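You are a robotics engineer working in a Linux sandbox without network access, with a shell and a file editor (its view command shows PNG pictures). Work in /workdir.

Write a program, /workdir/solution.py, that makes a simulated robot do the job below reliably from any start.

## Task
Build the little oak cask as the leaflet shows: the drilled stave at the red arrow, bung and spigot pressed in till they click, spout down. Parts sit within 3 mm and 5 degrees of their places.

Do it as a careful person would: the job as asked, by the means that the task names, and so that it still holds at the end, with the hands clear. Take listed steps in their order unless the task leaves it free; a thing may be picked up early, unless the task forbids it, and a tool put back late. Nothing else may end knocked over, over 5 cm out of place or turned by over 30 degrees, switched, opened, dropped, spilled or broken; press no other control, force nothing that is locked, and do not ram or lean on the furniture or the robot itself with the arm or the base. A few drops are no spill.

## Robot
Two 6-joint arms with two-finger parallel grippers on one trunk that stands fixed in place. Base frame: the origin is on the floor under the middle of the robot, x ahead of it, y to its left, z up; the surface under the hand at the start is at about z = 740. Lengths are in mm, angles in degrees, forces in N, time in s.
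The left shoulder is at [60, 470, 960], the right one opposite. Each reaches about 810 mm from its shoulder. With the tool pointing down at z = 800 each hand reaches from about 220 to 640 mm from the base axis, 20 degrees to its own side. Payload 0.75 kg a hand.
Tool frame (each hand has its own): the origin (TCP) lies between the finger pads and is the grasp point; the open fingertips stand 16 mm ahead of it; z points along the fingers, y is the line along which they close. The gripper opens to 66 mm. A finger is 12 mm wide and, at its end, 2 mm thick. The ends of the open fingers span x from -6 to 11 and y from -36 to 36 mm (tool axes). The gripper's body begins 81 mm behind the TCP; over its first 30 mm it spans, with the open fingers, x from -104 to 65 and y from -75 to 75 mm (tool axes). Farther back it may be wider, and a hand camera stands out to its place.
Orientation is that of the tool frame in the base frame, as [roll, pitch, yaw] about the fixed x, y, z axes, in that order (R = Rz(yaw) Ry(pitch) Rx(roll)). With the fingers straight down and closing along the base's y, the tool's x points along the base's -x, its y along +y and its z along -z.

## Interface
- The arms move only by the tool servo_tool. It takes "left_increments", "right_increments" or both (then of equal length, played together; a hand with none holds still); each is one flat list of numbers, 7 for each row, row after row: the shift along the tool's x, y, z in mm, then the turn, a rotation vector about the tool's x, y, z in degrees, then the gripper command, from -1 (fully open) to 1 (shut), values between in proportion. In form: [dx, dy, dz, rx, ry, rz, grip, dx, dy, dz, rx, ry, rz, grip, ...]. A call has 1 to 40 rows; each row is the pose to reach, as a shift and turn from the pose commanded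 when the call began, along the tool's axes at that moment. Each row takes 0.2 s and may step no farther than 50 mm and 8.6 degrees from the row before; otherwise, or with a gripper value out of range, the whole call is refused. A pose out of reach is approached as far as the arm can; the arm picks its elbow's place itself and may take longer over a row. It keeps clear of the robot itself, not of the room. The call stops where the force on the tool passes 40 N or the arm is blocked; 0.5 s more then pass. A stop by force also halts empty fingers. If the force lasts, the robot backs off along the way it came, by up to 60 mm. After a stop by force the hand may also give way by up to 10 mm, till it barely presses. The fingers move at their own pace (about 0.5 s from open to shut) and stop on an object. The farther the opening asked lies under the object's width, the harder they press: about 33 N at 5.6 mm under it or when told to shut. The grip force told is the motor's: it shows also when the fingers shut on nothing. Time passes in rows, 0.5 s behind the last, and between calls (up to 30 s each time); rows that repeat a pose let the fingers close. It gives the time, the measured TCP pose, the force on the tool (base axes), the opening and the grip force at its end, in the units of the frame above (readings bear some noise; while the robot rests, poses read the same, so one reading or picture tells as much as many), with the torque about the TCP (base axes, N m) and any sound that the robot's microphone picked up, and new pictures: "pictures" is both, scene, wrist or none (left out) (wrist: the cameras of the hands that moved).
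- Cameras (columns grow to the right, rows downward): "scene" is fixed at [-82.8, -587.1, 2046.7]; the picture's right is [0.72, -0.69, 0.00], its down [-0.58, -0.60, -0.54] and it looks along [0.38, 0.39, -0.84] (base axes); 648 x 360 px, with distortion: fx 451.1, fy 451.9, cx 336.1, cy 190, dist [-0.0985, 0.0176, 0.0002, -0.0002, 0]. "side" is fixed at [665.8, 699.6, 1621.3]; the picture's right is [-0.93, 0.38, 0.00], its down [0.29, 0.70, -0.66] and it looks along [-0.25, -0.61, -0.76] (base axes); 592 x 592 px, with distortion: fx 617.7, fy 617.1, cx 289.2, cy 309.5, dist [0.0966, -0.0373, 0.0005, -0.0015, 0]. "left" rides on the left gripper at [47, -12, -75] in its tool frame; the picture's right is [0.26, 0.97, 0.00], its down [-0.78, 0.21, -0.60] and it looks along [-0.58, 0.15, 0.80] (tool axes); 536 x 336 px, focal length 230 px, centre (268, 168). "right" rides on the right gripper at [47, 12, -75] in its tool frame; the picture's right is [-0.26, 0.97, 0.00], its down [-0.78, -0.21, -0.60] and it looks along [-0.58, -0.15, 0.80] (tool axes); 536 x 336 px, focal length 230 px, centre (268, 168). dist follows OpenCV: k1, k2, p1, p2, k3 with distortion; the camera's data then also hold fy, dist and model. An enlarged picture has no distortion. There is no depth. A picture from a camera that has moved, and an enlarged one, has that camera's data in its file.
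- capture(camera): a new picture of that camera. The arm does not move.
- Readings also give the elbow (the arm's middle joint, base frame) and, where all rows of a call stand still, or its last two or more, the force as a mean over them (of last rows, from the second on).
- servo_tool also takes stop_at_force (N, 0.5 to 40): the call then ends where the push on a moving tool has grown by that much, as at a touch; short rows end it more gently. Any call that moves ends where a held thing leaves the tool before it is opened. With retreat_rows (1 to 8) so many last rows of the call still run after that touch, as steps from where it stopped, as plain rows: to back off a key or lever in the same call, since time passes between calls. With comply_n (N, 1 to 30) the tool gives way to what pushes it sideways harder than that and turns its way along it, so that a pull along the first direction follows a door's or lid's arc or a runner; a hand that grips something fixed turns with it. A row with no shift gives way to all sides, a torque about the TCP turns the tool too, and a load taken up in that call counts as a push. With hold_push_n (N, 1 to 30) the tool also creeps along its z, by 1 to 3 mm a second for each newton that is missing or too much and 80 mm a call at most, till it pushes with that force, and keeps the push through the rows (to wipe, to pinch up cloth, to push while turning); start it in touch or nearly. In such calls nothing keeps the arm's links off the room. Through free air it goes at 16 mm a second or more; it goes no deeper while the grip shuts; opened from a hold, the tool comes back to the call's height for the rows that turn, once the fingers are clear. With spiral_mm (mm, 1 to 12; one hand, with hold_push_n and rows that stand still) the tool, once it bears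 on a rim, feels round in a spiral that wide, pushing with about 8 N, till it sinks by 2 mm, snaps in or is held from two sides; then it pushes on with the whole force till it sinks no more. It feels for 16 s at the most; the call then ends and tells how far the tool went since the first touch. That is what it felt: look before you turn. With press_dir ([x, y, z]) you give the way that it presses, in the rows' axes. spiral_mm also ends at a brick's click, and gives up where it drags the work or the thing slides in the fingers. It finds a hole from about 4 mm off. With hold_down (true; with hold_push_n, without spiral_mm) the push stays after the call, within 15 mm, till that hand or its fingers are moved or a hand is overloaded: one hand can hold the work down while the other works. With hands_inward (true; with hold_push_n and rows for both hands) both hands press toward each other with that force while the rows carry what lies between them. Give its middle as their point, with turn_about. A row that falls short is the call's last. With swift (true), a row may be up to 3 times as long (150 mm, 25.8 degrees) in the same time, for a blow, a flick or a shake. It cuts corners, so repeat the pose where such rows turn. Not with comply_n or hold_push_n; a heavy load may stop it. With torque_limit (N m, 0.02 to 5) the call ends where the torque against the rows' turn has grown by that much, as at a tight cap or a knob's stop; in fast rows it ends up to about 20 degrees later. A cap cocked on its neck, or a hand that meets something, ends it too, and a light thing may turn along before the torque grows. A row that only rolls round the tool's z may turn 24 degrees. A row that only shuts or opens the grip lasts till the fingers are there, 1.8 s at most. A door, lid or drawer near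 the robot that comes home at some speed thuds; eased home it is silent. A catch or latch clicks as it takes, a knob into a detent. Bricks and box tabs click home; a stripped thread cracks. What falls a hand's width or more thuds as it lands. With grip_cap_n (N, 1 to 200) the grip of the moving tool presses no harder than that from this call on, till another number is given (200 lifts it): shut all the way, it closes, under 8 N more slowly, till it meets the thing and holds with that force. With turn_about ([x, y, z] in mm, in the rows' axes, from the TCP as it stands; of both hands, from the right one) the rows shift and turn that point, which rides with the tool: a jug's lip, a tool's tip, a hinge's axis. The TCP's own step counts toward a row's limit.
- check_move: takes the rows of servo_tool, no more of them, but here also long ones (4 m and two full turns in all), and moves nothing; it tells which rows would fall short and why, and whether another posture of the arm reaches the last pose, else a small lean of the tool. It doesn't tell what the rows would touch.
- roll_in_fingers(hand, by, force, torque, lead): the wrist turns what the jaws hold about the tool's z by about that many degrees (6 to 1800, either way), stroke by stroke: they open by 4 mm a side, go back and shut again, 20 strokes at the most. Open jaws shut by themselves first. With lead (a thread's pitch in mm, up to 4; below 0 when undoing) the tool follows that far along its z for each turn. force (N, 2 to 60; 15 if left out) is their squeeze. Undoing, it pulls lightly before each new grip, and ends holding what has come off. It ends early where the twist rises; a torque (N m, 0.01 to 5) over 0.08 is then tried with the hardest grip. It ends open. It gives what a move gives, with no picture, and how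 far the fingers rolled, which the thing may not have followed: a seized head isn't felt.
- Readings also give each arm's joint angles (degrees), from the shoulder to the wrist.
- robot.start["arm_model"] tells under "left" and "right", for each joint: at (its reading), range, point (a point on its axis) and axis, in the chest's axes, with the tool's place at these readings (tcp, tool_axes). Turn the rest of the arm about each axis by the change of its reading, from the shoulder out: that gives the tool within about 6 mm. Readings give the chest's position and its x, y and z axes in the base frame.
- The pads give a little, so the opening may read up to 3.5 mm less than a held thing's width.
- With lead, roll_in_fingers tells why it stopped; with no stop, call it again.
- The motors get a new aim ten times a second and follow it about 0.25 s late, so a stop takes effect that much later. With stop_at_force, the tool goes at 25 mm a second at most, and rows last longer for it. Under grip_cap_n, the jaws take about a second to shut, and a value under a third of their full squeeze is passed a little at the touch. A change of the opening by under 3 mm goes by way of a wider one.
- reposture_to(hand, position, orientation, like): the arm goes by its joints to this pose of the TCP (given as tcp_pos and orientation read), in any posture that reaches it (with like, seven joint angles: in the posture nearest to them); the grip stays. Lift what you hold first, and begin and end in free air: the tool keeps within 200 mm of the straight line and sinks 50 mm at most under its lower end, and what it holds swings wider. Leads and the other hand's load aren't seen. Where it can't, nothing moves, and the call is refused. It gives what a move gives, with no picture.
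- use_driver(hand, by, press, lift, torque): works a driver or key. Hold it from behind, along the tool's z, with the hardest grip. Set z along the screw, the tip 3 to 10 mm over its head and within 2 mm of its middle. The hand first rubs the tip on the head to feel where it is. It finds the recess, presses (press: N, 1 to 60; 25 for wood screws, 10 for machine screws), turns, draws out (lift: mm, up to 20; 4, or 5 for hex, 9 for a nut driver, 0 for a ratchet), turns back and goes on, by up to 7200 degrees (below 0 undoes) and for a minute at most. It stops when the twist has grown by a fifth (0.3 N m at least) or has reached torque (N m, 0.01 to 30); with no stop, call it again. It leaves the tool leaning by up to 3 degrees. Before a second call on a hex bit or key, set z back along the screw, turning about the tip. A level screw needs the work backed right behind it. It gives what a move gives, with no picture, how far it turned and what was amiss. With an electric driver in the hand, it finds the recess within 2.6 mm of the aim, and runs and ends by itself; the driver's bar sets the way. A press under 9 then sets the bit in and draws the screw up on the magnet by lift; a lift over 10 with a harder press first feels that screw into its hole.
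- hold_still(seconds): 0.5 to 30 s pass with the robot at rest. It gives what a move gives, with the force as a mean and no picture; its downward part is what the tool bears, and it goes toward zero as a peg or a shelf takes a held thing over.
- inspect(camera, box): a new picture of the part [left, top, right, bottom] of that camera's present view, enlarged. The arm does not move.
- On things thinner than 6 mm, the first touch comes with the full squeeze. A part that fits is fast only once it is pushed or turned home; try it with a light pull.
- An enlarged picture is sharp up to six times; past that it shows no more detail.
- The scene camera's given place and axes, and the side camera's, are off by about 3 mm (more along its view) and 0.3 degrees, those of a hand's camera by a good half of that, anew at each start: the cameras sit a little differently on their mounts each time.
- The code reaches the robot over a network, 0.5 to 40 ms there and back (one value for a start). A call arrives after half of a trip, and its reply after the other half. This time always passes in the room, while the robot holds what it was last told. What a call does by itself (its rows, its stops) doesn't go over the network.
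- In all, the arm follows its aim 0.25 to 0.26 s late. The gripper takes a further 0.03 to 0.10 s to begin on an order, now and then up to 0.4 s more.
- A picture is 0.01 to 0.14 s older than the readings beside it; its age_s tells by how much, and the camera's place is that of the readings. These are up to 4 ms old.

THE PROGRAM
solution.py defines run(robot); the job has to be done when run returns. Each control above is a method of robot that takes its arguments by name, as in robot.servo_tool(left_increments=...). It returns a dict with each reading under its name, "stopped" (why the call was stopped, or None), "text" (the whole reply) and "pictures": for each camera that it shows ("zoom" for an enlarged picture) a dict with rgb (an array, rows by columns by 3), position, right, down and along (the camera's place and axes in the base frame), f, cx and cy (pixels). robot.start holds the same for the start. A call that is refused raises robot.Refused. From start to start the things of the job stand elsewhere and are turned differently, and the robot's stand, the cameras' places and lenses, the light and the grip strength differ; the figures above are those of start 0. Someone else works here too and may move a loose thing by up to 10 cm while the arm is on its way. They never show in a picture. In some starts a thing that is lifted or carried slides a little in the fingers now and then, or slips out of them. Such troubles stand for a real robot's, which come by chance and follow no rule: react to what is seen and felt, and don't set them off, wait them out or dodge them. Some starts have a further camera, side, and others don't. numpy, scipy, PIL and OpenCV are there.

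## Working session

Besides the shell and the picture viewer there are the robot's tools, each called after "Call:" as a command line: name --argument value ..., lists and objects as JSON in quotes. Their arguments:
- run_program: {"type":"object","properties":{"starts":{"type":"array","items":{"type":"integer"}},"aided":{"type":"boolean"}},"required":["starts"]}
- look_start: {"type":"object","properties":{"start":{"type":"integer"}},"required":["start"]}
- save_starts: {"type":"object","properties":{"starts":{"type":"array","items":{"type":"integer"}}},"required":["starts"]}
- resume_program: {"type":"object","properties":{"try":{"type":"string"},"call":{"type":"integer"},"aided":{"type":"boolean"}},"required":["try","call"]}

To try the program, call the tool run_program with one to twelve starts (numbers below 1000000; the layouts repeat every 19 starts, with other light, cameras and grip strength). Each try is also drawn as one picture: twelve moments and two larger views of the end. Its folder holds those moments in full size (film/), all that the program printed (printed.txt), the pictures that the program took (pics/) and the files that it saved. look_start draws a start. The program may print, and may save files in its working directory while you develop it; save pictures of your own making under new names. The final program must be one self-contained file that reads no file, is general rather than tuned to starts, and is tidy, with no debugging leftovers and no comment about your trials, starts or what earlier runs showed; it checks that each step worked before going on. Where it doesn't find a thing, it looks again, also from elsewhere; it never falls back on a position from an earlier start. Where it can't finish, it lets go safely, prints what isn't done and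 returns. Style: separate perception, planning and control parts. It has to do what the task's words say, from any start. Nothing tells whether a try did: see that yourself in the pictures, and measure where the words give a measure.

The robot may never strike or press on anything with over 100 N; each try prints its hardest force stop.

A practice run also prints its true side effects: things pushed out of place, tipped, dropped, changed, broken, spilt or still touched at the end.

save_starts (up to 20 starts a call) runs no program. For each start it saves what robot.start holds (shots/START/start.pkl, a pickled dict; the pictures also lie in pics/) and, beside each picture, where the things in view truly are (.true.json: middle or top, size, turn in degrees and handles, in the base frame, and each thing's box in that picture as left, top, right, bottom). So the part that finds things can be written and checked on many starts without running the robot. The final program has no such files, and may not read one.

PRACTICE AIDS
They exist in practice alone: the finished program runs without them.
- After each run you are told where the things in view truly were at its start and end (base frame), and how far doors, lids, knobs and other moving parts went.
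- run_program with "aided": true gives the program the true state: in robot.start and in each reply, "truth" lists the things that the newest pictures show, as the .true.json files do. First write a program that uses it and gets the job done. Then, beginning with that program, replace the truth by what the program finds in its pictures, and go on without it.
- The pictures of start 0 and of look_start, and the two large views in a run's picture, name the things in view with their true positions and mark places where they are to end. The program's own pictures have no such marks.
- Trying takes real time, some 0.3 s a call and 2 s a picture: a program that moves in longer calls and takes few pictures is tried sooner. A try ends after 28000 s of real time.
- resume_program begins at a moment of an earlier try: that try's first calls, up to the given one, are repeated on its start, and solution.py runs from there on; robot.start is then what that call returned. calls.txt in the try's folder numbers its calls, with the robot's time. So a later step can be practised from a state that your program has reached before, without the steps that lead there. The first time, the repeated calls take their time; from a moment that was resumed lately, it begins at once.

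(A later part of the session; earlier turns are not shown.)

```bash
cd /workdir && cat src/g2_grips.py
```

```text
# ======================================================================================
# Planning: how each part can be gripped, and the chain of grips from where it lies to its seat.
# ======================================================================================

TIP = 16.0
STAND_OFF = 60.0
JOINT_MARGIN = 3.0
HAND_OVER_COST = 2.0


@dataclass
class Grip:
    """The tool's pose in a part's frame, the width between the pads, and how unwelcome it is."""
    pose: np.ndarray
    width: float
    cost: float = 0.0
    hand: str = None
    family: int = -1
    opening: float = FULL_OPENING
    way_out: np.ndarray = None


def grips_about(contact, closing, width, depths=(10,), cost=0.0):
    """Grips from all sides that close along one line; depth is how far the fingertips pass it."""
    square = frame(contact, Z if abs(closing @ Z) < 0.9 else X, closing)
    return [Grip(square @ turn(side * Y) @ turn(flip * Z) @ pose([-PAD[0], 0, depth - TIP]), width,
                 cost + 0.12 * (max(depths) - depth))
            for side in range(0, 360, 15) for flip in (0, 180) for depth in depths]


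def stave_radius(height):
    radii, _, tops = np.array(STAVE_STEPS).T
    return radii[np.searchsorted(tops, height)]


def stave_grips():
    """Grips across a stave's thickness and across its width."""
    grips = []
    for height in (30, 58, 86, 110, 135, 142):
        radius = stave_radius(height)
        outside, corner = radius - SLOT_RADIUS, radius * heading(17.4) - SLOT_RADIUS * X
        grips += grips_about([(outside + STAVE_INSIDE) / 2, 0, height], X, outside - STAVE_INSIDE,
                             cost=0.3 * (height > 140))
        grips += grips_about([corner[0], 0, height], Y, 2 * corner[1], (7,), 0.2 + 0.4 * (height > 140))
    return grips


def slanted_stave_grips(edgewise, count=50000):
    """The poses, widths and costs of grips that are shallow or askew, across the width or the thickness."""
    random = np.random.default_rng(3)
    height, inset, side = random.uniform([4, -1, 0], [146, 1, 360], (count, 3)).T
    limits = np.array([[42], [30], [4]] if edgewise else [[25], [55], [6]])
    skew, roll, aside = limits * random.uniform(-1, 1, (3, count)) * random.random((3, count)) ** 0.7
    outside, edge = (stave_radius(height)[:, None] * heading(17.4) - SLOT_RADIUS * X).T[:2]
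    if edgewise:
        axis, face, middle, half = 0, (STAVE_INSIDE, outside), np.c_[outside - 3 + 7 * inset, aside], edge
        widths = 2 * half / np.cos(np.radians(skew)) + 0.3 * np.abs(skew)
        costs = (skew / 16) ** 2 + (roll / 20) ** 2
    else:
        half = (outside + 2.5 - STAVE_INSIDE) / 2
        axis, face, middle = 1, (-14.2, 14.2), np.c_[STAVE_INSIDE + half + aside, 15 * inset]
        widths = 2 * half + 0.3 * (np.abs(skew) + np.abs(roll))
        costs = (skew / 16) ** 2 + (roll / 28) ** 2
    poses = pose(np.c_[middle, height], spin(2, 90 * axis) @ spin(0, skew) @ spin(2, roll) @ spin(1, side)
                 @ spin(2, 180 * random.integers(2, size=count))) @ pose([-4, 0, 5 - TIP])
    pads = np.array([apply(poses @ pose(np.outer(way * half, Y)), box(-1, 8.8, 0, 0, -5, 15.5))[..., axis]
                     for way in (1, -1)])
    bite = (np.minimum(pads.max(2), face[1]) - np.maximum(pads.min(2), face[0])).min(0) / (1 + axis)
    costs += 0.4 + 0.3 * np.maximum(8 - bite, 0) + np.abs(aside) / 8 + 0.05 * np.maximum(np.abs(height - 75) - 58, 0)
    return poses[bite > 3], widths[bite > 3], costs[bite > 3]


class Kind:
    """What is common to parts of one sort: their shape, their grips and how they come to rest."""

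    def __init__(self, shape, grips, rests=(), spin_step=360):
        self.shape, self._grips = shape, grips
        self.spins = turn(np.outer(np.arange(0, 360, spin_step), Z))
        self.rests = np.array([turn(way * Z) @ turn(rest) for rest in rests
                               for way in range(0, 360, 360 if spin_step < 360 and not np.any(rest % 180) else 20)])

    @cached_property
    def grips(self):
        """Those grips in which only the pads touch the part, numbered by family."""
        tools = np.array([grip.pose for grip in self._grips])
        widths = np.array([grip.width for grip in self._grips])
        part = [Body("", Shape(blocks=[solid.corners for solid in self.shape.solids]), np.eye(4))]
        fits = hand_clearance(tools, widths + 5, part) > 0.5
        return [replace(grip, family=k) for k, grip in enumerate(itertools.compress(self._grips, fits))]

    def all_grips(self):
        return [replace(grip, pose=spin @ grip.pose) for spin in self.spins for grip in self.grips]

    @cached_property
    def first_grips(self):
        """The poses, widths, costs and families of all grips by which the part may be taken up."""
        table = [np.array(column) for column in zip(*[(g.pose, g.width, g.cost, g.family) for g in self.all_grips()])]
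        if self.shape in (STAVE, TAP_STAVE):
            for slanted in map(slanted_stave_grips, (True, False)):
                table = map(np.concatenate, zip(table, (*slanted, np.full(len(slanted[0]), -1))))
        return list(table)


def hoop_kind(shape):
    radius, _, height = shape.corners.max(0)
    grips = [grip for grip in grips_about([radius - 1, 0, height - 4], X, 2.1, (6,)) if grip.pose[2, 2] < -0.3]
    return Kind(shape, grips, [0 * X], 15)


KINDS = {
    "stick": Kind(STICK, [grip for height in (40, 80, 106) for grip in grips_about(height * Z, Y, 17.2, (7,))],
                  [90 * X], 30),
    "tap stave": Kind(TAP_STAVE, stave_grips()),
    "stave": Kind(STAVE, stave_grips()),
    **{name: hoop_kind(shape) for name, shape in HOOPS.items()},
    "lid": Kind(LID, grips_about(17.5 * Z, Y, 40, (8, 5)), [0 * X, 180 * X], 30),
    "bung": Kind(BUNG, grips_about(8 * Z, Y, 27.8, (8, 5)), [0 * X, 68 * X, 180 * X], 30),
    "spigot": Kind(SPIGOT, grips_about([-21, 0, 1], Y, 15, (7, 4)) + grips_about([-15, 0, 7.1], Z, 29.1, (5, 2), 1),
                   [90 * X, -90 * X]),
}


@dataclass
class Seat:
    """Where a part belongs: its pose in the frame of its host, and how it gets there.

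    It enters along way, with tip first, for a length of engage; before that it comes from aside.
    It may be let go short of the seat by any of shorts.
    """
    host: Thing
    goal: np.ndarray
    way: np.ndarray
    tip: np.ndarray
    engage: float
    shorts: tuple = (0,)
    aside: np.ndarray = field(default_factory=lambda: 0 * X)
    clicks: bool = False

    def at(self, height, aside=0.0):
        return self.host.pose @ self.goal @ pose(aside * self.aside - height * self.way)

    def miss(self, thing):
        """How far the part's tip is from its place: short of it, and off its line; and its slant."""
        relative = inv(self.at(0)) @ thing.pose
        offset = apply(relative, self.tip) - self.tip
        is_round = len(KINDS[thing.name].spins) > 1
        return (-offset @ self.way, norm(np.cross(offset, self.way)),
                angle(relative[:3, 2], Z) if is_round else norm(rotvec(relative)))


@dataclass
class Placing:
    """A way to seat a held part: how it is spun, where it is let go and how the hand leaves."""
    cost: float
    spin: np.ndarray
    short: float
    opening: float
    way_out: np.ndarray


def strain(joints):
    """A cost for postures near the joints' ends; infinite for those that can't be."""
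    room = room_to_move(joints)
    return np.where(room > JOINT_MARGIN, 0.08 * np.maximum(14 - room, 0), np.inf)


def cheapest_first(costs, size, most):
    """The indices of the finite costs, in batches."""
    order = np.argsort(costs)[:min(np.isfinite(costs).sum(), most)]
    return [order[k:k + size] for k in range(0, len(order), size)]


class GripPlanner:
    def __init__(self, planner):
        self.planner, self.world = planner, planner.world
        random = np.random.default_rng(2)
        self.meetings = pose(random.uniform([310, -170, 880], [520, 170, 1080], (2000, 3)),
                             Rotation.random(2000, random).as_matrix())

    def _strain(self, hand, *tool_poses):
        """The worst strain over several stacks of tool poses; later stacks are tried where needed."""
        worst = np.where(room_to_move(backward(hand, tool_poses[0])) > -6, 0, np.inf)
        for tools in tool_poses:
            live = np.flatnonzero(np.isfinite(worst))
            if len(live):
                worst[live] = np.maximum(worst[live], strain(self.world.posture(hand, tools[live])))
        return worst

    def _open_hand(self, hand, tools, widths, thing, obstacles, margins):
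        """For a hand that comes to or leaves these poses: the cost, its opening and its way out."""
        best = np.full(len(tools), np.inf), np.zeros(len(tools)), np.zeros((len(tools), 3))
        floor, firm = obstacles[:1], obstacles[1:]
        back = -tools[:, :3, 2]
        for margin in margins:
            openings = np.minimum(widths + margin, FULL_OPENING)
            inside = hand_clearance(tools, openings, floor) + 2
            for bodies, slack in ((firm, 0), ([thing], 2)):
                live = np.flatnonzero(inside > 0.8)
                inside[live] = np.minimum(inside[live], hand_clearance(tools[live], openings[live], bodies) + slack)
            for ways in (back, unit(back + 2 * Z)):
                cost, room = np.full(len(tools), 0.08 * (margins[0] - margin) + 0.1 * (ways is not back)), inside.copy()
                for distance in (8, 20, 38, STAND_OFF):
                    live = np.flatnonzero((room > 0.8) & (cost + 0.3 * np.maximum(4 - room, 0) < best[0]))
                    moved = pose(distance * ways[live]) @ tools[live]
                    room[live] = np.min([room[live], hand_clearance(moved, openings[live], firm) - distance / 20,
                                         hand_clearance(moved, openings[live], [thing]) + 2], 0)
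                cost[live] += self._strain(hand, moved)
                cost += np.where(room > 0.8, 0.3 * np.maximum(4 - room, 0), np.inf)
                better = cost < best[0]
                for kept, new in zip(best, (cost, openings, ways)):
                    kept[better] = new[better]
        live = np.flatnonzero(np.isfinite(best[0]))
        if len(live):
            forearms = self.planner.forearms(hand, self.world.posture(hand, tools[live]))
            best[0][live[clearance(LIMB, forearms, obstacles) < 12]] = np.inf
        return best

    def is_pinned(self, thing):
        """Whether another part lies on this one."""
        others = [other for other in self.world.things if other.name in KINDS and other is not thing]
        room = clearance(thing.shape, pose(np.outer([0, 8, 16, 28, 45], Z)) @ thing.pose, others)
        return room[1:].min() < min(room[0], 0) - 2.5

    def ways_to_take(self, thing, lasts, shunned=()):
        """Grips for a part where it lies, above all those that are among the lasts as well."""
        poses, widths, costs, families = KINDS[thing.name].first_grips
        tools, ways = thing.pose @ poses, []
        obstacles = self.planner.room([thing]) + [STAND]
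        for place in shunned:
            costs = costs + 1.5 * (norm(apply(tools, -30 * Z) - apply(place, -30 * Z)) < 20)
        for hand in HANDS:
            own, live = np.full(len(tools), np.inf), np.flatnonzero(tools[:, 2, 2] < 0.3)
            own[live] = costs[live] + self._strain(hand, tools[live], pose(30 * Z) @ tools[live])
            onward = np.where(np.isin(families, [grip.family for grip in lasts if grip.hand == hand]), 0, HAND_OVER_COST)
            found = []
            for batch in cheapest_first(own + onward, 150, 2400):
                found += [Grip(poses[k], widths[k], own[k] + cost, hand, families[k], opening, way_out)
                          for k, cost, opening, way_out in zip(batch, *self._open_hand(
                              hand, tools[batch], widths[batch], thing, obstacles, (18, 12, 7))) if np.isfinite(cost)]
                if len(found) > 30:
                    break
            ways += found
        return ways

    def placings(self, hand, thing, grips, seat, most=120):
        """For each grip, the best way in which this hand can seat the part with it, or None."""
        spins = KINDS[thing.name].spins
        held = (spins[:, None] @ np.array([grip.pose for grip in grips])).reshape(-1, 4, 4)
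        widths, costs = np.tile([(grip.width, grip.cost) for grip in grips], (len(spins), 1)).T
        obstacles = self.planner.room([thing]) + [STAND]
        coming = [seat.at(seat.engage + 3) @ held, seat.at(seat.engage + 3, 1) @ held,
                  seat.at(seat.engage + 20, 1) @ held]
        costs = costs + self._strain(hand, *coming, seat.at(seat.shorts[-1]) @ held)
        by_grip = costs.reshape(len(spins), -1)
        by_grip[by_grip > np.sort(by_grip, 0)[:5][-1]] = np.inf
        for tools in coming:
            live = np.flatnonzero(np.isfinite(costs))
            costs[live[hand_clearance(tools[live], widths[live], obstacles) < 3]] = np.inf
        best = [None] * len(grips)
        for rank, short in enumerate(seat.shorts):
            live = [k for k in np.argsort(costs) if np.isfinite(costs[k]) and not best[k % len(grips)]][:most]
            found = self._open_hand(hand, seat.at(short) @ held[live], widths[live],
                                    Body("", thing.shape, seat.at(short)), obstacles, (12, 7)) if live else ()
            for k, cost, opening, way_out in zip(live, *found):
                cost, j = cost + costs[k] + 0.5 * rank, k % len(grips)
                if cost < (best[j].cost if best[j] else np.inf):
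                    best[j] = Placing(cost, spins[k // len(grips)], short, opening, way_out)
        return best

    def ways_to_seat(self, thing, seat):
        """The grips, one of each family, from which a hand can seat the part."""
        grips = KINDS[thing.name].grips
        return [replace(grip, hand=hand, cost=placing.cost) for hand in HANDS
                for grip, placing in zip(grips, self.placings(hand, thing, grips, seat)) if placing]

    def _meeting_strain(self, shape, grip):
        tools = self.meetings @ pose(-shape.centre) @ grip.pose
        joints = backward(grip.hand, tools) - self.world.state[self.world.arm_slots[grip.hand]][OFFSET]
        return strain(joints) + np.where(room_to_move(joints) > 8, 0, np.inf)

    @staticmethod
    def _room_between(giver, takers):
        """How far each taker's hand stays from the giver's, as the one comes and the other leaves."""
        tools, openings = np.array([grip.pose for grip in takers]), np.array([grip.width + 16 for grip in takers])
        return np.min([hand_clearance(tools @ pose(-b * Z), openings,
                                      hand_bodies("", giver.pose @ pose(-a * Z), giver.width + 14))
                       for a, b in ((0, 0), (0, 30), (30, 0))], 0)

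    def meeting(self, thing, giver, taker, strains):
        """The pose at which the part can pass from one grip to the other, or None."""
        planner, world = self.planner, self.world
        costs = strains + (self.meetings[:, 2, 3] - 880) / 200
        parts = self.meetings[[k for k in np.argsort(costs)[:30] if np.isfinite(costs[k])]] @ pose(-thing.shape.centre)
        obstacles = planner.room([thing])
        for grip, back in itertools.product((giver, taker), (0, STAND_OFF)):
            if len(parts):
                joints = world.posture(grip.hand, parts @ grip.pose @ pose(-back * Z))
                parts = parts[(room_to_move(joints) > JOINT_MARGIN) & (clearance(thing.shape, parts, obstacles) > 24)
                              & (planner.arm_clearance(grip.hand, joints, obstacles, FULL_OPENING, False) > 20)]
        for part in parts:
            giving = arm_bodies(giver.hand, *world.reach(giver.hand, world.posture(giver.hand, part @ giver.pose)), 40)
            taking = world.posture(taker.hand, part @ taker.pose @ pose(np.outer([0, -STAND_OFF], Z)))
            if (planner.arm_clearance(taker.hand, taking, giving[3:], FULL_OPENING, False).min() > 20
                    and clearance(LIMB, planner.forearms(taker.hand, taking), giving).min() > 24):
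                return part
        return None

    def _passes(self, thing, givers, takers):
        """Yield (cost, giver, taker, strains) for the pairs of grips that may meet."""
        reach = {}

        def strains_of(grip):
            if id(grip) not in reach:
                reach[id(grip)] = self._meeting_strain(thing.shape, grip)
            return reach[id(grip)]

        for giver in givers:
            others = [taker for taker in takers if taker.hand != giver.hand]
            for taker, room in zip(others, self._room_between(giver, others) if others else ()):
                if room > 12:
                    strains = strains_of(giver) + strains_of(taker)
                    count = np.isfinite(strains).sum()
                    if count:
                        yield HAND_OVER_COST + 0.08 * (FAR - room) + 1 / count + strains.min(), giver, taker, strains

    def chain(self, thing, firsts, lasts):
        """The cheapest row of grips from one of the firsts to a family of the lasts.

        Returns (cost, first grip, the grip that takes over from it or None, where they meet) or None.
        """
        kind, last_cost = KINDS[thing.name], {(grip.hand, grip.family): grip.cost for grip in lasts}
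        direct = [(grip.cost + last_cost[grip.hand, grip.family], grip, None, None)
                  for grip in firsts if (grip.hand, grip.family) in last_cost]
        best = min(direct, key=lambda plan: plan[0], default=None)
        if not firsts or not lasts or (best and best[0] < 2.5 + min(g.cost for g in firsts) + min(last_cost.values())):
            return best
        firsts, lasts = varied(firsts, 10), varied(lasts, 10)
        lasts = [replace(grip, pose=spin @ grip.pose) for grip in lasts for spin in kind.spins[::3]]
        plans = [(giver.cost + cost + taker.cost, giver, taker, strains)
                 for cost, giver, taker, strains in self._passes(thing, firsts, lasts)]
        found = self._first_workable(thing, plans)
        if not found and not best:
            middles = [replace(grip, hand=hand) for hand in HANDS for grip in kind.all_grips() if grip.cost < 0.25]
            middles = [middles[k] for k in self.planner.random.permutation(len(middles))[:140]]
            onward = {}
            for cost, last, middle, strains in self._passes(thing, lasts, middles):
                if np.isfinite(strains).sum() > 3:
                    onward[id(middle)] = min(onward.get(id(middle), np.inf), cost + last.cost)
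            plans = [(giver.cost + cost + taker.cost + onward[id(taker)], giver, taker, strains)
                     for cost, giver, taker, strains in self._passes(thing, firsts, [g for g in middles if id(g) in onward])]
            found = self._first_workable(thing, plans)
        return min(filter(None, (best, found)), key=lambda plan: plan[0], default=None)

    def _first_workable(self, thing, plans):
        for cost, giver, taker, strains in sorted(plans, key=lambda plan: plan[0])[:25]:
            part = self.meeting(thing, giver, taker, strains)
            if part is not None:
                return cost, giver, taker, part
        return None


def varied(grips, most):
    """The cheapest grips of each hand, leaving out those much like a cheaper one."""
    chosen = []
    for hand in HANDS:
        own = [grip for grip in grips if grip.hand == hand]
        if own:
            places = apply(np.array([grip.pose for grip in own]), np.array([0 * X, -50 * Z, 30 * X])).reshape(-1, 9)
            chosen += [own[k] for k in distinct(places, -np.array([grip.cost for grip in own]), 24, most)]
    return chosen
```

```bash
cd /workdir && cat src/h_control.py src/i_eyes.py
```

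```text
# ======================================================================================
# Control: moving the soft arms, working the grippers and taking pictures.
# ======================================================================================

FRICTION_LAG = np.array([0.26, 0.75, 0.42, 0.2, 0.17, 0.27])
LEAST_STEP = 0.7
SHUT = 0.0


class Lag:
    """A Kalman filter, for each joint, of how far its aim has to lead it: for its load and for its friction."""

    def __init__(self):
        self.state = np.c_[np.zeros(6), FRICTION_LAG]
        self.spread = np.array([np.diag([0.3, 0.25 * size]) ** 2 for size in FRICTION_LAG])

    def lead(self, ways):
        return self.state[:, 0] + ways * self.state[:, 1]

    def learn(self, lead, steps):
        """Take in the lead that is left after these steps; only joints that ran at the end tell anything."""
        travel = min(np.abs(steps.sum(0)[:5]).max(), 40)
        self.spread[:, 0, 0] += 0.04 ** 2 + (travel * np.array([0.001, 0.012, 0.008, 0.012, 0.008, 0.003])) ** 2
        slopes = np.c_[np.ones(6), np.sign(steps[-1])]
        along = (self.spread @ slopes[..., None])[..., 0]
        gain = along / (dot(slopes, along) + 0.13 ** 2)[:, None] * (np.abs(steps[-1]) > 0.4)[:, None]
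        self.state += gain * (lead - dot(slopes, self.state))[:, None]
        self.spread -= gain[:, :, None] * along[:, None, :]


class Setback(Exception):
    """A step didn't work; the work can go on from a new look at things."""


class Lost(Setback):
    def __init__(self, thing):
        super().__init__(f"the {thing.name} isn't where it was")
        self.thing = thing


class Driver:
    """Plays joint paths as servo rows, leading each joint by the lag that friction gives it."""

    def __init__(self, robot, world):
        self.robot, self.world, self.reply = robot, world, robot.start
        self.aim = dict(world.joints)
        self.lag = {hand: Lag() for hand in HANDS}
        self.opening = {hand: FULL_OPENING for hand in HANDS}
        self.aim_is_known = {hand: False for hand in HANDS}

    def _take(self, reply):
        self.reply = reply
        self.world.read(reply)

    def regain_aim(self, hand):
        """In free air, set the commanded pose to the present one, so that it is known again."""
        if not self.aim_is_known[hand]:
            joints = self.world.joints[hand]
            try:
                self._take(self.robot.reposture_to(hand=hand, position=list(self.reply[hand + "_tcp_pos"]),
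                                                   orientation=list(self.reply[hand + "_orientation"])))
                self.aim[hand], self.aim_is_known[hand] = joints, True
            except self.robot.Refused:
                pass

    def _play(self, hand, aims, **options):
        """Send commanded postures as rows. Returns whether all of them ran."""
        for first in range(0, len(aims), 40):
            rows = inv(forward(hand, self.aim[hand])[0]) @ forward(hand, aims[first:first + 40])[0]
            grip = np.full(len(rows), 1 - 2 * self.opening[hand] / FULL_OPENING)
            increments = np.c_[rows[:, :3, 3], rotvec(rows), grip].ravel().tolist()
            self._take(self.robot.servo_tool(**{hand + "_increments": increments}, **options))
            if self.reply["stopped"]:
                self.aim[hand], self.aim_is_known[hand] = self.world.joints[hand], False
                return False
            self.aim[hand] = aims[first:first + 40][-1]
        return True

    def _in_rows(self, hand, path, leads, pace):
        """The aims, row by row, for a path: before each leg the aim takes its lead, then it goes pace mm a row."""
        joints = self.world.joints[hand]
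        stops = np.c_[np.repeat([joints, *path], 2, 0)[:-1], np.repeat([self.aim[hand] - joints, *leads], 2, 0)[1:]]
        fine = np.vstack([stops[:1], *[np.linspace(a, b, 30)[1:] for a, b in zip(stops, stops[1:])]])
        tools = forward(hand, fine[:, :6])[0]
        mm, degrees = gap(tools[:-1], tools[1:])
        effort = np.max([mm / pace, degrees / min(7.2, pace / 3),
                         (np.abs(np.diff(fine, axis=0)) / np.repeat([11, 0.9], 6)).max(1)], 0)
        done = np.r_[0, np.cumsum(effort + 1e-9)]
        marks = np.linspace(0, done[-1], int(done[-1]) + 2)[1:]
        if pace > 6:
            marks = np.r_[marks[:-1], done[-1] - marks[0] * np.array([0.45, 0.15, 0])]
        rows = np.column_stack([np.interp(marks, done, column) for column in fine.T])
        return rows[:, :6] + rows[:, 6:]

    def follow(self, hand, path, pace=38.0, opening=None, in_touch=False, **options):
        """Lead the readings through these postures. Returns whether the move ran to its end."""
        if opening is not None:
            self.opening[hand] = opening
        path, lag = np.atleast_2d(path), self.lag[hand]
        steps = np.diff(np.vstack([self.world.joints[hand], path]), axis=0)
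        ways = np.clip(steps / np.minimum(0.15, 0.1 * np.abs(steps).max(1, keepdims=True) + 1e-6), -1, 1)
        finished = self._play(hand, self._in_rows(hand, path, lag.lead(ways), pace), **options)
        if finished and not in_touch:
            if np.abs(self.world.joints[hand] - path[-1]).max() > 4:
                self.aim[hand], self.aim_is_known[hand] = self.world.joints[hand], False
                return False
            lag.learn(self.aim[hand] - self.world.joints[hand], steps)
        return finished

    def grip(self, hand, opening):
        self.opening[hand] = opening
        self._play(hand, np.array([self.aim[hand]] * 3))
        return self.world.opening[hand]

    def ease(self, hand):
        """Take the strain off an arm that has pressed on something."""
        self._play(hand, np.linspace(self.aim[hand], self.world.joints[hand] + self.lag[hand].lead(0), 4)[1:])

    def push(self, hand, way, force):
        """Press with a force along a direction of the base frame. Returns whether something clicked."""
        row = [0] * 6 + [1 - 2 * self.opening[hand] / FULL_OPENING]
        self._take(self.robot.servo_tool(**{hand + "_increments": row * 12}, hold_push_n=force,
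                                         press_dir=(way @ self.world.tool(hand)[:3, :3]).tolist()))
        self.aim[hand], self.aim_is_known[hand] = self.world.joints[hand], False
        return "click" in self.reply["text"]

    def outlook(self, camera):
        """A stand-in view that tells where things would appear in the camera's picture."""
        return self.world.view(camera, self.robot.start["pictures"][camera])

    def picture(self, camera, around=None):
        """A new view; with points to look around, an enlarged one of their surroundings."""
        if around is None:
            return self.world.view(camera, self.robot.capture(camera=camera)["pictures"][camera])
        whole = self.outlook(camera)
        pixels = whole.project(around)
        low, high = pixels.min(0), pixels.max(0)
        half = whole.size / 2 * np.clip(((high - low + 8) / whole.size).max(), 1 / 6, 1)
        middle = np.clip((low + high) / 2, half, whole.size - half)
        frame_box = np.r_[middle - half, middle + half].astype(int).tolist()
        return self.world.view(camera, self.robot.inspect(camera=camera, box=frame_box)["pictures"]["zoom"])


class Mover(Driver):
    """Moves that keep clear of what the world knows."""

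    def __init__(self, robot, planner):
        super().__init__(robot, planner.world)
        self.planner = planner

    def go(self, hand, joints, opening=None):
        """Travel to a posture; the other arm makes way if it has to."""
        widest = None if opening is None else max(opening, self.world.opening[hand])
        route = self.planner.route(hand, joints, widest)
        if route is None and joints is not REST[hand]:
            self.park(OTHER[hand])
            route = self.planner.route(hand, joints, widest)
        if route is None:
            raise Setback(f"no way for the {hand} arm")
        if not self.follow(hand, route, opening=opening):
            raise Setback(f"the {hand} arm was stopped on its way")
        if not self.aim_is_known[hand]:
            self.regain_aim(hand)
            self.follow(hand, joints)

    def go_to(self, hand, tool, opening=None):
        joints = self.world.posture(hand, tool)
        if room_to_move(joints) < -2:
            raise Setback(f"a pose is out of the {hand} arm's reach")
        self.go(hand, joints, opening)

    def park(self, hand):
        if np.abs(self.world.joints[hand] - REST[hand]).max() > 2:
            self.go(hand, REST[hand])

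    def slide(self, hand, *tools, pace=12.0, **options):
        """Lead the tool straight through these poses."""
        path = self.planner.line(hand, tools)
        if path is None:
            raise Setback(f"the {hand} arm can't follow a line")
        if not self.follow(hand, path, pace, **options):
            raise Setback(f"the {hand} hand was stopped")

    def land(self, hand, start, *tools, pace=4.0, **options):
        """Come to these poses from about a start, with every joint running: one that is to move just a little sticks."""
        first, *path = self.world.posture(hand, np.array([start, *tools]))
        first = path[0] - np.copysign(np.maximum(np.abs(path[0] - first), LEAST_STEP), path[0] - first)
        if not (self.follow(hand, first, 10) and self.follow(hand, path, pace, **options)):
            raise Setback(f"the {hand} hand was stopped")


# ======================================================================================
# Looking: choosing pictures, and keeping the world up to date with them.
# ======================================================================================

# Zones of the table, as their corners in the kit's frame.
LEFT_ZONE, RIGHT_ZONE = np.array([[-235, 70], [235, 530]]), np.array([[-215, -440], [150, -80]])
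HOLDER_ZONE, MIDDLE_ZONE = np.array([[-240, 110], [-100, 250]]), np.array([[-240, -140], [190, 140]])
USUAL_ZONES = {"stave": LEFT_ZONE, "tap stave": LEFT_ZONE, "stick": HOLDER_ZONE, "bung": HOLDER_ZONE,
               "spigot": MIDDLE_ZONE, "lid": RIGHT_ZONE, **dict.fromkeys(HOOPS, RIGHT_ZONE)}
HOMES = {"stick": pose(STICK_HOLDER), "bung": pose([-160, 187.1, -17.8]), "spigot": pose(SPIGOT_REST)}
LEAST_SCORES = {"stick": 20, "bung": 12, "spigot": 15, "lid": 40, **dict.fromkeys(HOOPS, 40)}
CLEARLY = (8.0, 0.45, 1.5)


def within(zone, point):
    return ((point[:2] > zone[0]) & (point[:2] < zone[1])).all()


def spots_on(thing, centre=None, reach=np.inf, most=24):
    """Some edge points of a thing: all over it, or near a point."""
    points = apply(thing.pose, thing.shape.points)
    if centre is not None:
        away = norm(points - centre)
        points = points[away < max(reach, away.min() + 15)]
    return points[::len(points) // most + 1]


class Eyes:
    def __init__(self, mover):
        self.mover, self.planner, self.world = mover, mover.planner, mover.world
        self.fixed = [name for name in FIXED_CAMERAS if name in self.world.mounts]

    def look(self, camera, things=(), around=None, **search):
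        """Take a picture and measure the kit and these things. Returns the view and those found."""
        view = self.mover.picture(camera, around)
        self.world.measure(camera, view, self.world.kit)
        return view, [thing for thing in things if self.world.measure(camera, view, thing, **search)]

    def can_see(self, camera, spots):
        return self.mover.outlook(camera).shows(spots, self.world.things).mean() > 0.2

    def move_to_see(self, hand, spots, known, distances, elevations, avoid=()):
        """Bring a hand's camera to where it adds most to what is known of the spots."""
        world, planner = self.world, self.planner
        opening = world.opening[hand] if world.held_by(hand) else FULL_OPENING
        scenery = [thing for thing in world.things if thing.holder != hand] + world.arm(OTHER[hand])
        for _ in range(3):
            found = planner.viewpoint(hand, spots, known, scenery, planner.surroundings(hand) + list(avoid),
                                      distances, elevations, opening)
            if found and found[1] > 0 and planner.route(hand, found[0], opening) is not None:
                self.mover.go(hand, found[0], None if world.held_by(hand) else opening)
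                return True
        return False

    def get_bearings(self):
        """Find the kit and the leaflet, and learn how each arm differs from its readings."""
        world, mover = self.world, self.mover
        for hand in HANDS:
            world.measure_fingers(hand, mover.picture(hand))
            mover.regain_aim(hand)
            mover.follow(hand, REST[hand])
        table = apply(IN_FRONT, box(-240, 330, -450, 450, TABLE_LEVEL, 10))
        views = [(camera, mover.picture(camera, table)) for camera in self.fixed]
        if not [1 for camera, view in views if world.measure(camera, view, world.kit, samples=8000)]:
            raise Setback("the kit isn't to be seen")
        leaflet = world.add("leaflet", LEAFLET, world.kit.pose @ pose([190, 0, TABLE_LEVEL]),
                            doubt([20, 35, 2], [0.3, 1.5, 9]))
        world.measure(*views[0], leaflet)
        base = spots_on(world.kit, world.kit.pose[:3, 3], 120)
        for hand in HANDS:
            known, found = np.tile(0.05 * np.eye(3), (len(base), 1, 1)), 0
            for _ in range(5):
                if found < 2 and self.move_to_see(hand, base, known, (270, 360), (45, 85)):
                    view = mover.picture(hand)
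                    world.measure_fingers(hand, view)
                    found += bool(world.measure(hand, view, world.kit, (30, 0.4, 5), samples=5000))
                    known = known + bearing_information(view.eye, base)
            mover.park(hand)

    def gather_views(self, zone, count):
        """Views of a zone from several sides, in the kit's frame."""
        world = self.world
        hand = "left" if apply(world.kit.pose, np.r_[zone.mean(0), 0])[1] > 0 else "right"
        hand = OTHER[hand] if world.held_by(hand) else hand
        self.mover.park(OTHER[hand])
        spots = np.stack(np.meshgrid(*np.linspace(*zone, 9).T), -1).reshape(-1, 2)
        spots = apply(world.kit.pose, np.c_[spots, floor_heights(spots) + 30])
        views, known = [], np.tile(0.08 * np.eye(3), (len(spots), 1, 1))
        for _ in range(count):
            if self.move_to_see(hand, spots, known, (240, 380), (50, 88)):
                small = np.ptp(zone, axis=0).max() < 200
                view = self.look(hand, around=spots if small else None)[0]
                known = known + bearing_information(view.eye, spots) * view.shows(spots, world.things)[:, None, None]
                views.append(view.seen_from(world.kit.pose))
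        self.mover.park(hand)
        return views + [self.look(camera, around=spots)[0].seen_from(world.kit.pose) for camera in self.fixed]

    def lacking(self, name):
        """How many parts of this name are nowhere in the world; the tap stave counts as a stave."""
        if "stave" in name:
            return 10 - sum("stave" in thing.name for thing in self.world.things)
        return 1 - sum(thing.name == name for thing in self.world.things)

    def take_stock(self, zone, names, count):
        """Look over a zone: check the loose parts known there, and seek the lacking ones of these names."""
        world, views = self.world, self.gather_views(zone, count)
        bodies = {thing: thing.moved(inv(world.kit.pose)) for thing in world.things if thing.holder is None}
        for thing, body in list(bodies.items()):
            if thing.name in KINDS and not thing.seated and within(zone, body.centre):
                others = [other for other in bodies.values() if other is not body]
                fit = refine(views, body, body.pose, doubt(2, 2), others)
                if fit.share < 0.42:
                    world.forget(thing)
                    del bodies[thing]
                else:
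                    body.pose = fit.pose
                    world.put(thing, world.kit.pose @ fit.pose, fit.spread + doubt(1, 1))
        search = Search(views, bodies.values())

        def add(name, fit):
            thing = world.add(name, KINDS[name].shape, world.kit.pose @ fit.pose, fit.spread + doubt(1, 1))
            if name == "stave":
                thing.drilled = drilled_score(views, fit.pose, search.known)
            else:
                search.explain(Body(name, thing.shape, fit.pose))

        for name in HOMES:
            if name in names and self.lacking(name):
                fit = search.fit(KINDS[name].shape, HOMES[name])
                if fit.score > LEAST_SCORES[name] and fit.share > 0.5:
                    add(name, fit)
        if "stave" in names or "tap stave" in names:
            for fit in search.staves(self.lacking("stave")) if self.lacking("stave") else ():
                add("stave", fit)
        for name in [name for name in names if name in LEAST_SCORES and self.lacking(name)]:
            shape = KINDS[name].shape
            fits = [search.fit(shape, at) for at in search.resting(shape, KINDS[name].rests, zone)]
            if name in HOOPS:
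                fits = [fit for fit in fits if hoop_metal(views, Body(name, shape, fit.pose), search.known) == name]
            best = max(fits, key=lambda fit: fit.score, default=None)
            if best and best.score > LEAST_SCORES[name]:
                add(name, best)

    def survey(self):
        """The first look over the whole table."""
        self.take_stock(RIGHT_ZONE, ["lid", *HOOPS, "spigot"], 4)
        self.take_stock(LEFT_ZONE, ["stick", "stave"], 8)
        self.planner.unseen_height = 12
        self.take_stock(HOLDER_ZONE, ["stick", "bung"], 3)

    def check_ends(self, thing, views):
        """Turn a stave over or end for end if the views, in the kit's frame, show it so."""
        back = inv(self.world.kit.pose)
        others = [other.moved(back) for other in self.world.things if other is not thing]
        fits = []
        for at in back @ thing.pose @ STAVE_FLIPS:
            fit = locate(views, Body("", STAVE, at), doubt(3, 3), others, 2, 400)
            fits.append(replace(fit, score=fit.score + shade_score(views, Body("", STAVE, fit.pose), others)))
        best = max(fits, key=lambda fit: fit.score)
        if best.score > fits[0].score + 4:
            self.world.put(thing, self.world.kit.pose @ best.pose, doubt(2, 2), thing.holder)

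    def study(self, thing, hand, count, centre=None, host=None, avoid=()):
        """Measure a thing from new viewpoints of a free hand: all of it, or its part around a centre.

        Returns the views that showed it, in the kit's frame.
        """
        world, views = self.world, []
        spots = spots_on(thing, centre, 60)
        known = np.tile(0.15 * np.eye(3), (len(spots), 1, 1))
        for attempt in range(count + 2):
            if len(views) == count or not self.move_to_see(hand, spots, known, (170, 280), (10, 85), avoid):
                break
            view, found = self.look(hand, [thing], sure=CLEARLY)
            if not found:
                world.loosen(thing, doubt(4, 5))
                found = world.measure(hand, view, thing, CLEARLY, samples=5000)
            if found:
                view = self.look(hand, [*filter(None, [host]), thing], np.vstack([spots, ball(spots.mean(0), 55)]))[0]
                views.append(view.seen_from(world.kit.pose))
            known = known + bearing_information(view.eye, spots) * view.shows(spots, world.things)[:, None, None]
        return views

    def watch(self, thing, centre, host=None):
        """Measure a thing around a centre in every camera that shows it. Returns whether any found it."""
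        spots, seen = spots_on(thing, centre, 60), False
        for camera in (*HANDS, *self.fixed):
            near = camera in self.fixed or norm(self.world.camera(camera)[:3, 3] - centre) < 380
            if near and self.can_see(camera, spots):
                seen |= thing in self.look(camera, [*filter(None, [host]), thing], np.vstack([spots, ball(centre, 55)]))[1]
        return seen

    def find_tap_stave(self):
        """Look closely at the staves, the likeliest first, till one shows the tap hole."""
        world = self.world
        staves = [thing for thing in world.things if thing.name == "stave" and not thing.seated]
        for thing in sorted(staves, key=lambda thing: -thing.drilled):
            hand = "left" if thing.centre[1] > 0 else "right"
            views = self.study(thing, hand, 2, apply(thing.pose, TAP_HOLE))
            back = inv(world.kit.pose)
            thing.drilled = drilled_score(views, back @ thing.pose, [other.moved(back) for other in world.things])
            if thing.drilled > 5:
                thing.name, thing.shape = "tap stave", TAP_STAVE
                return
```

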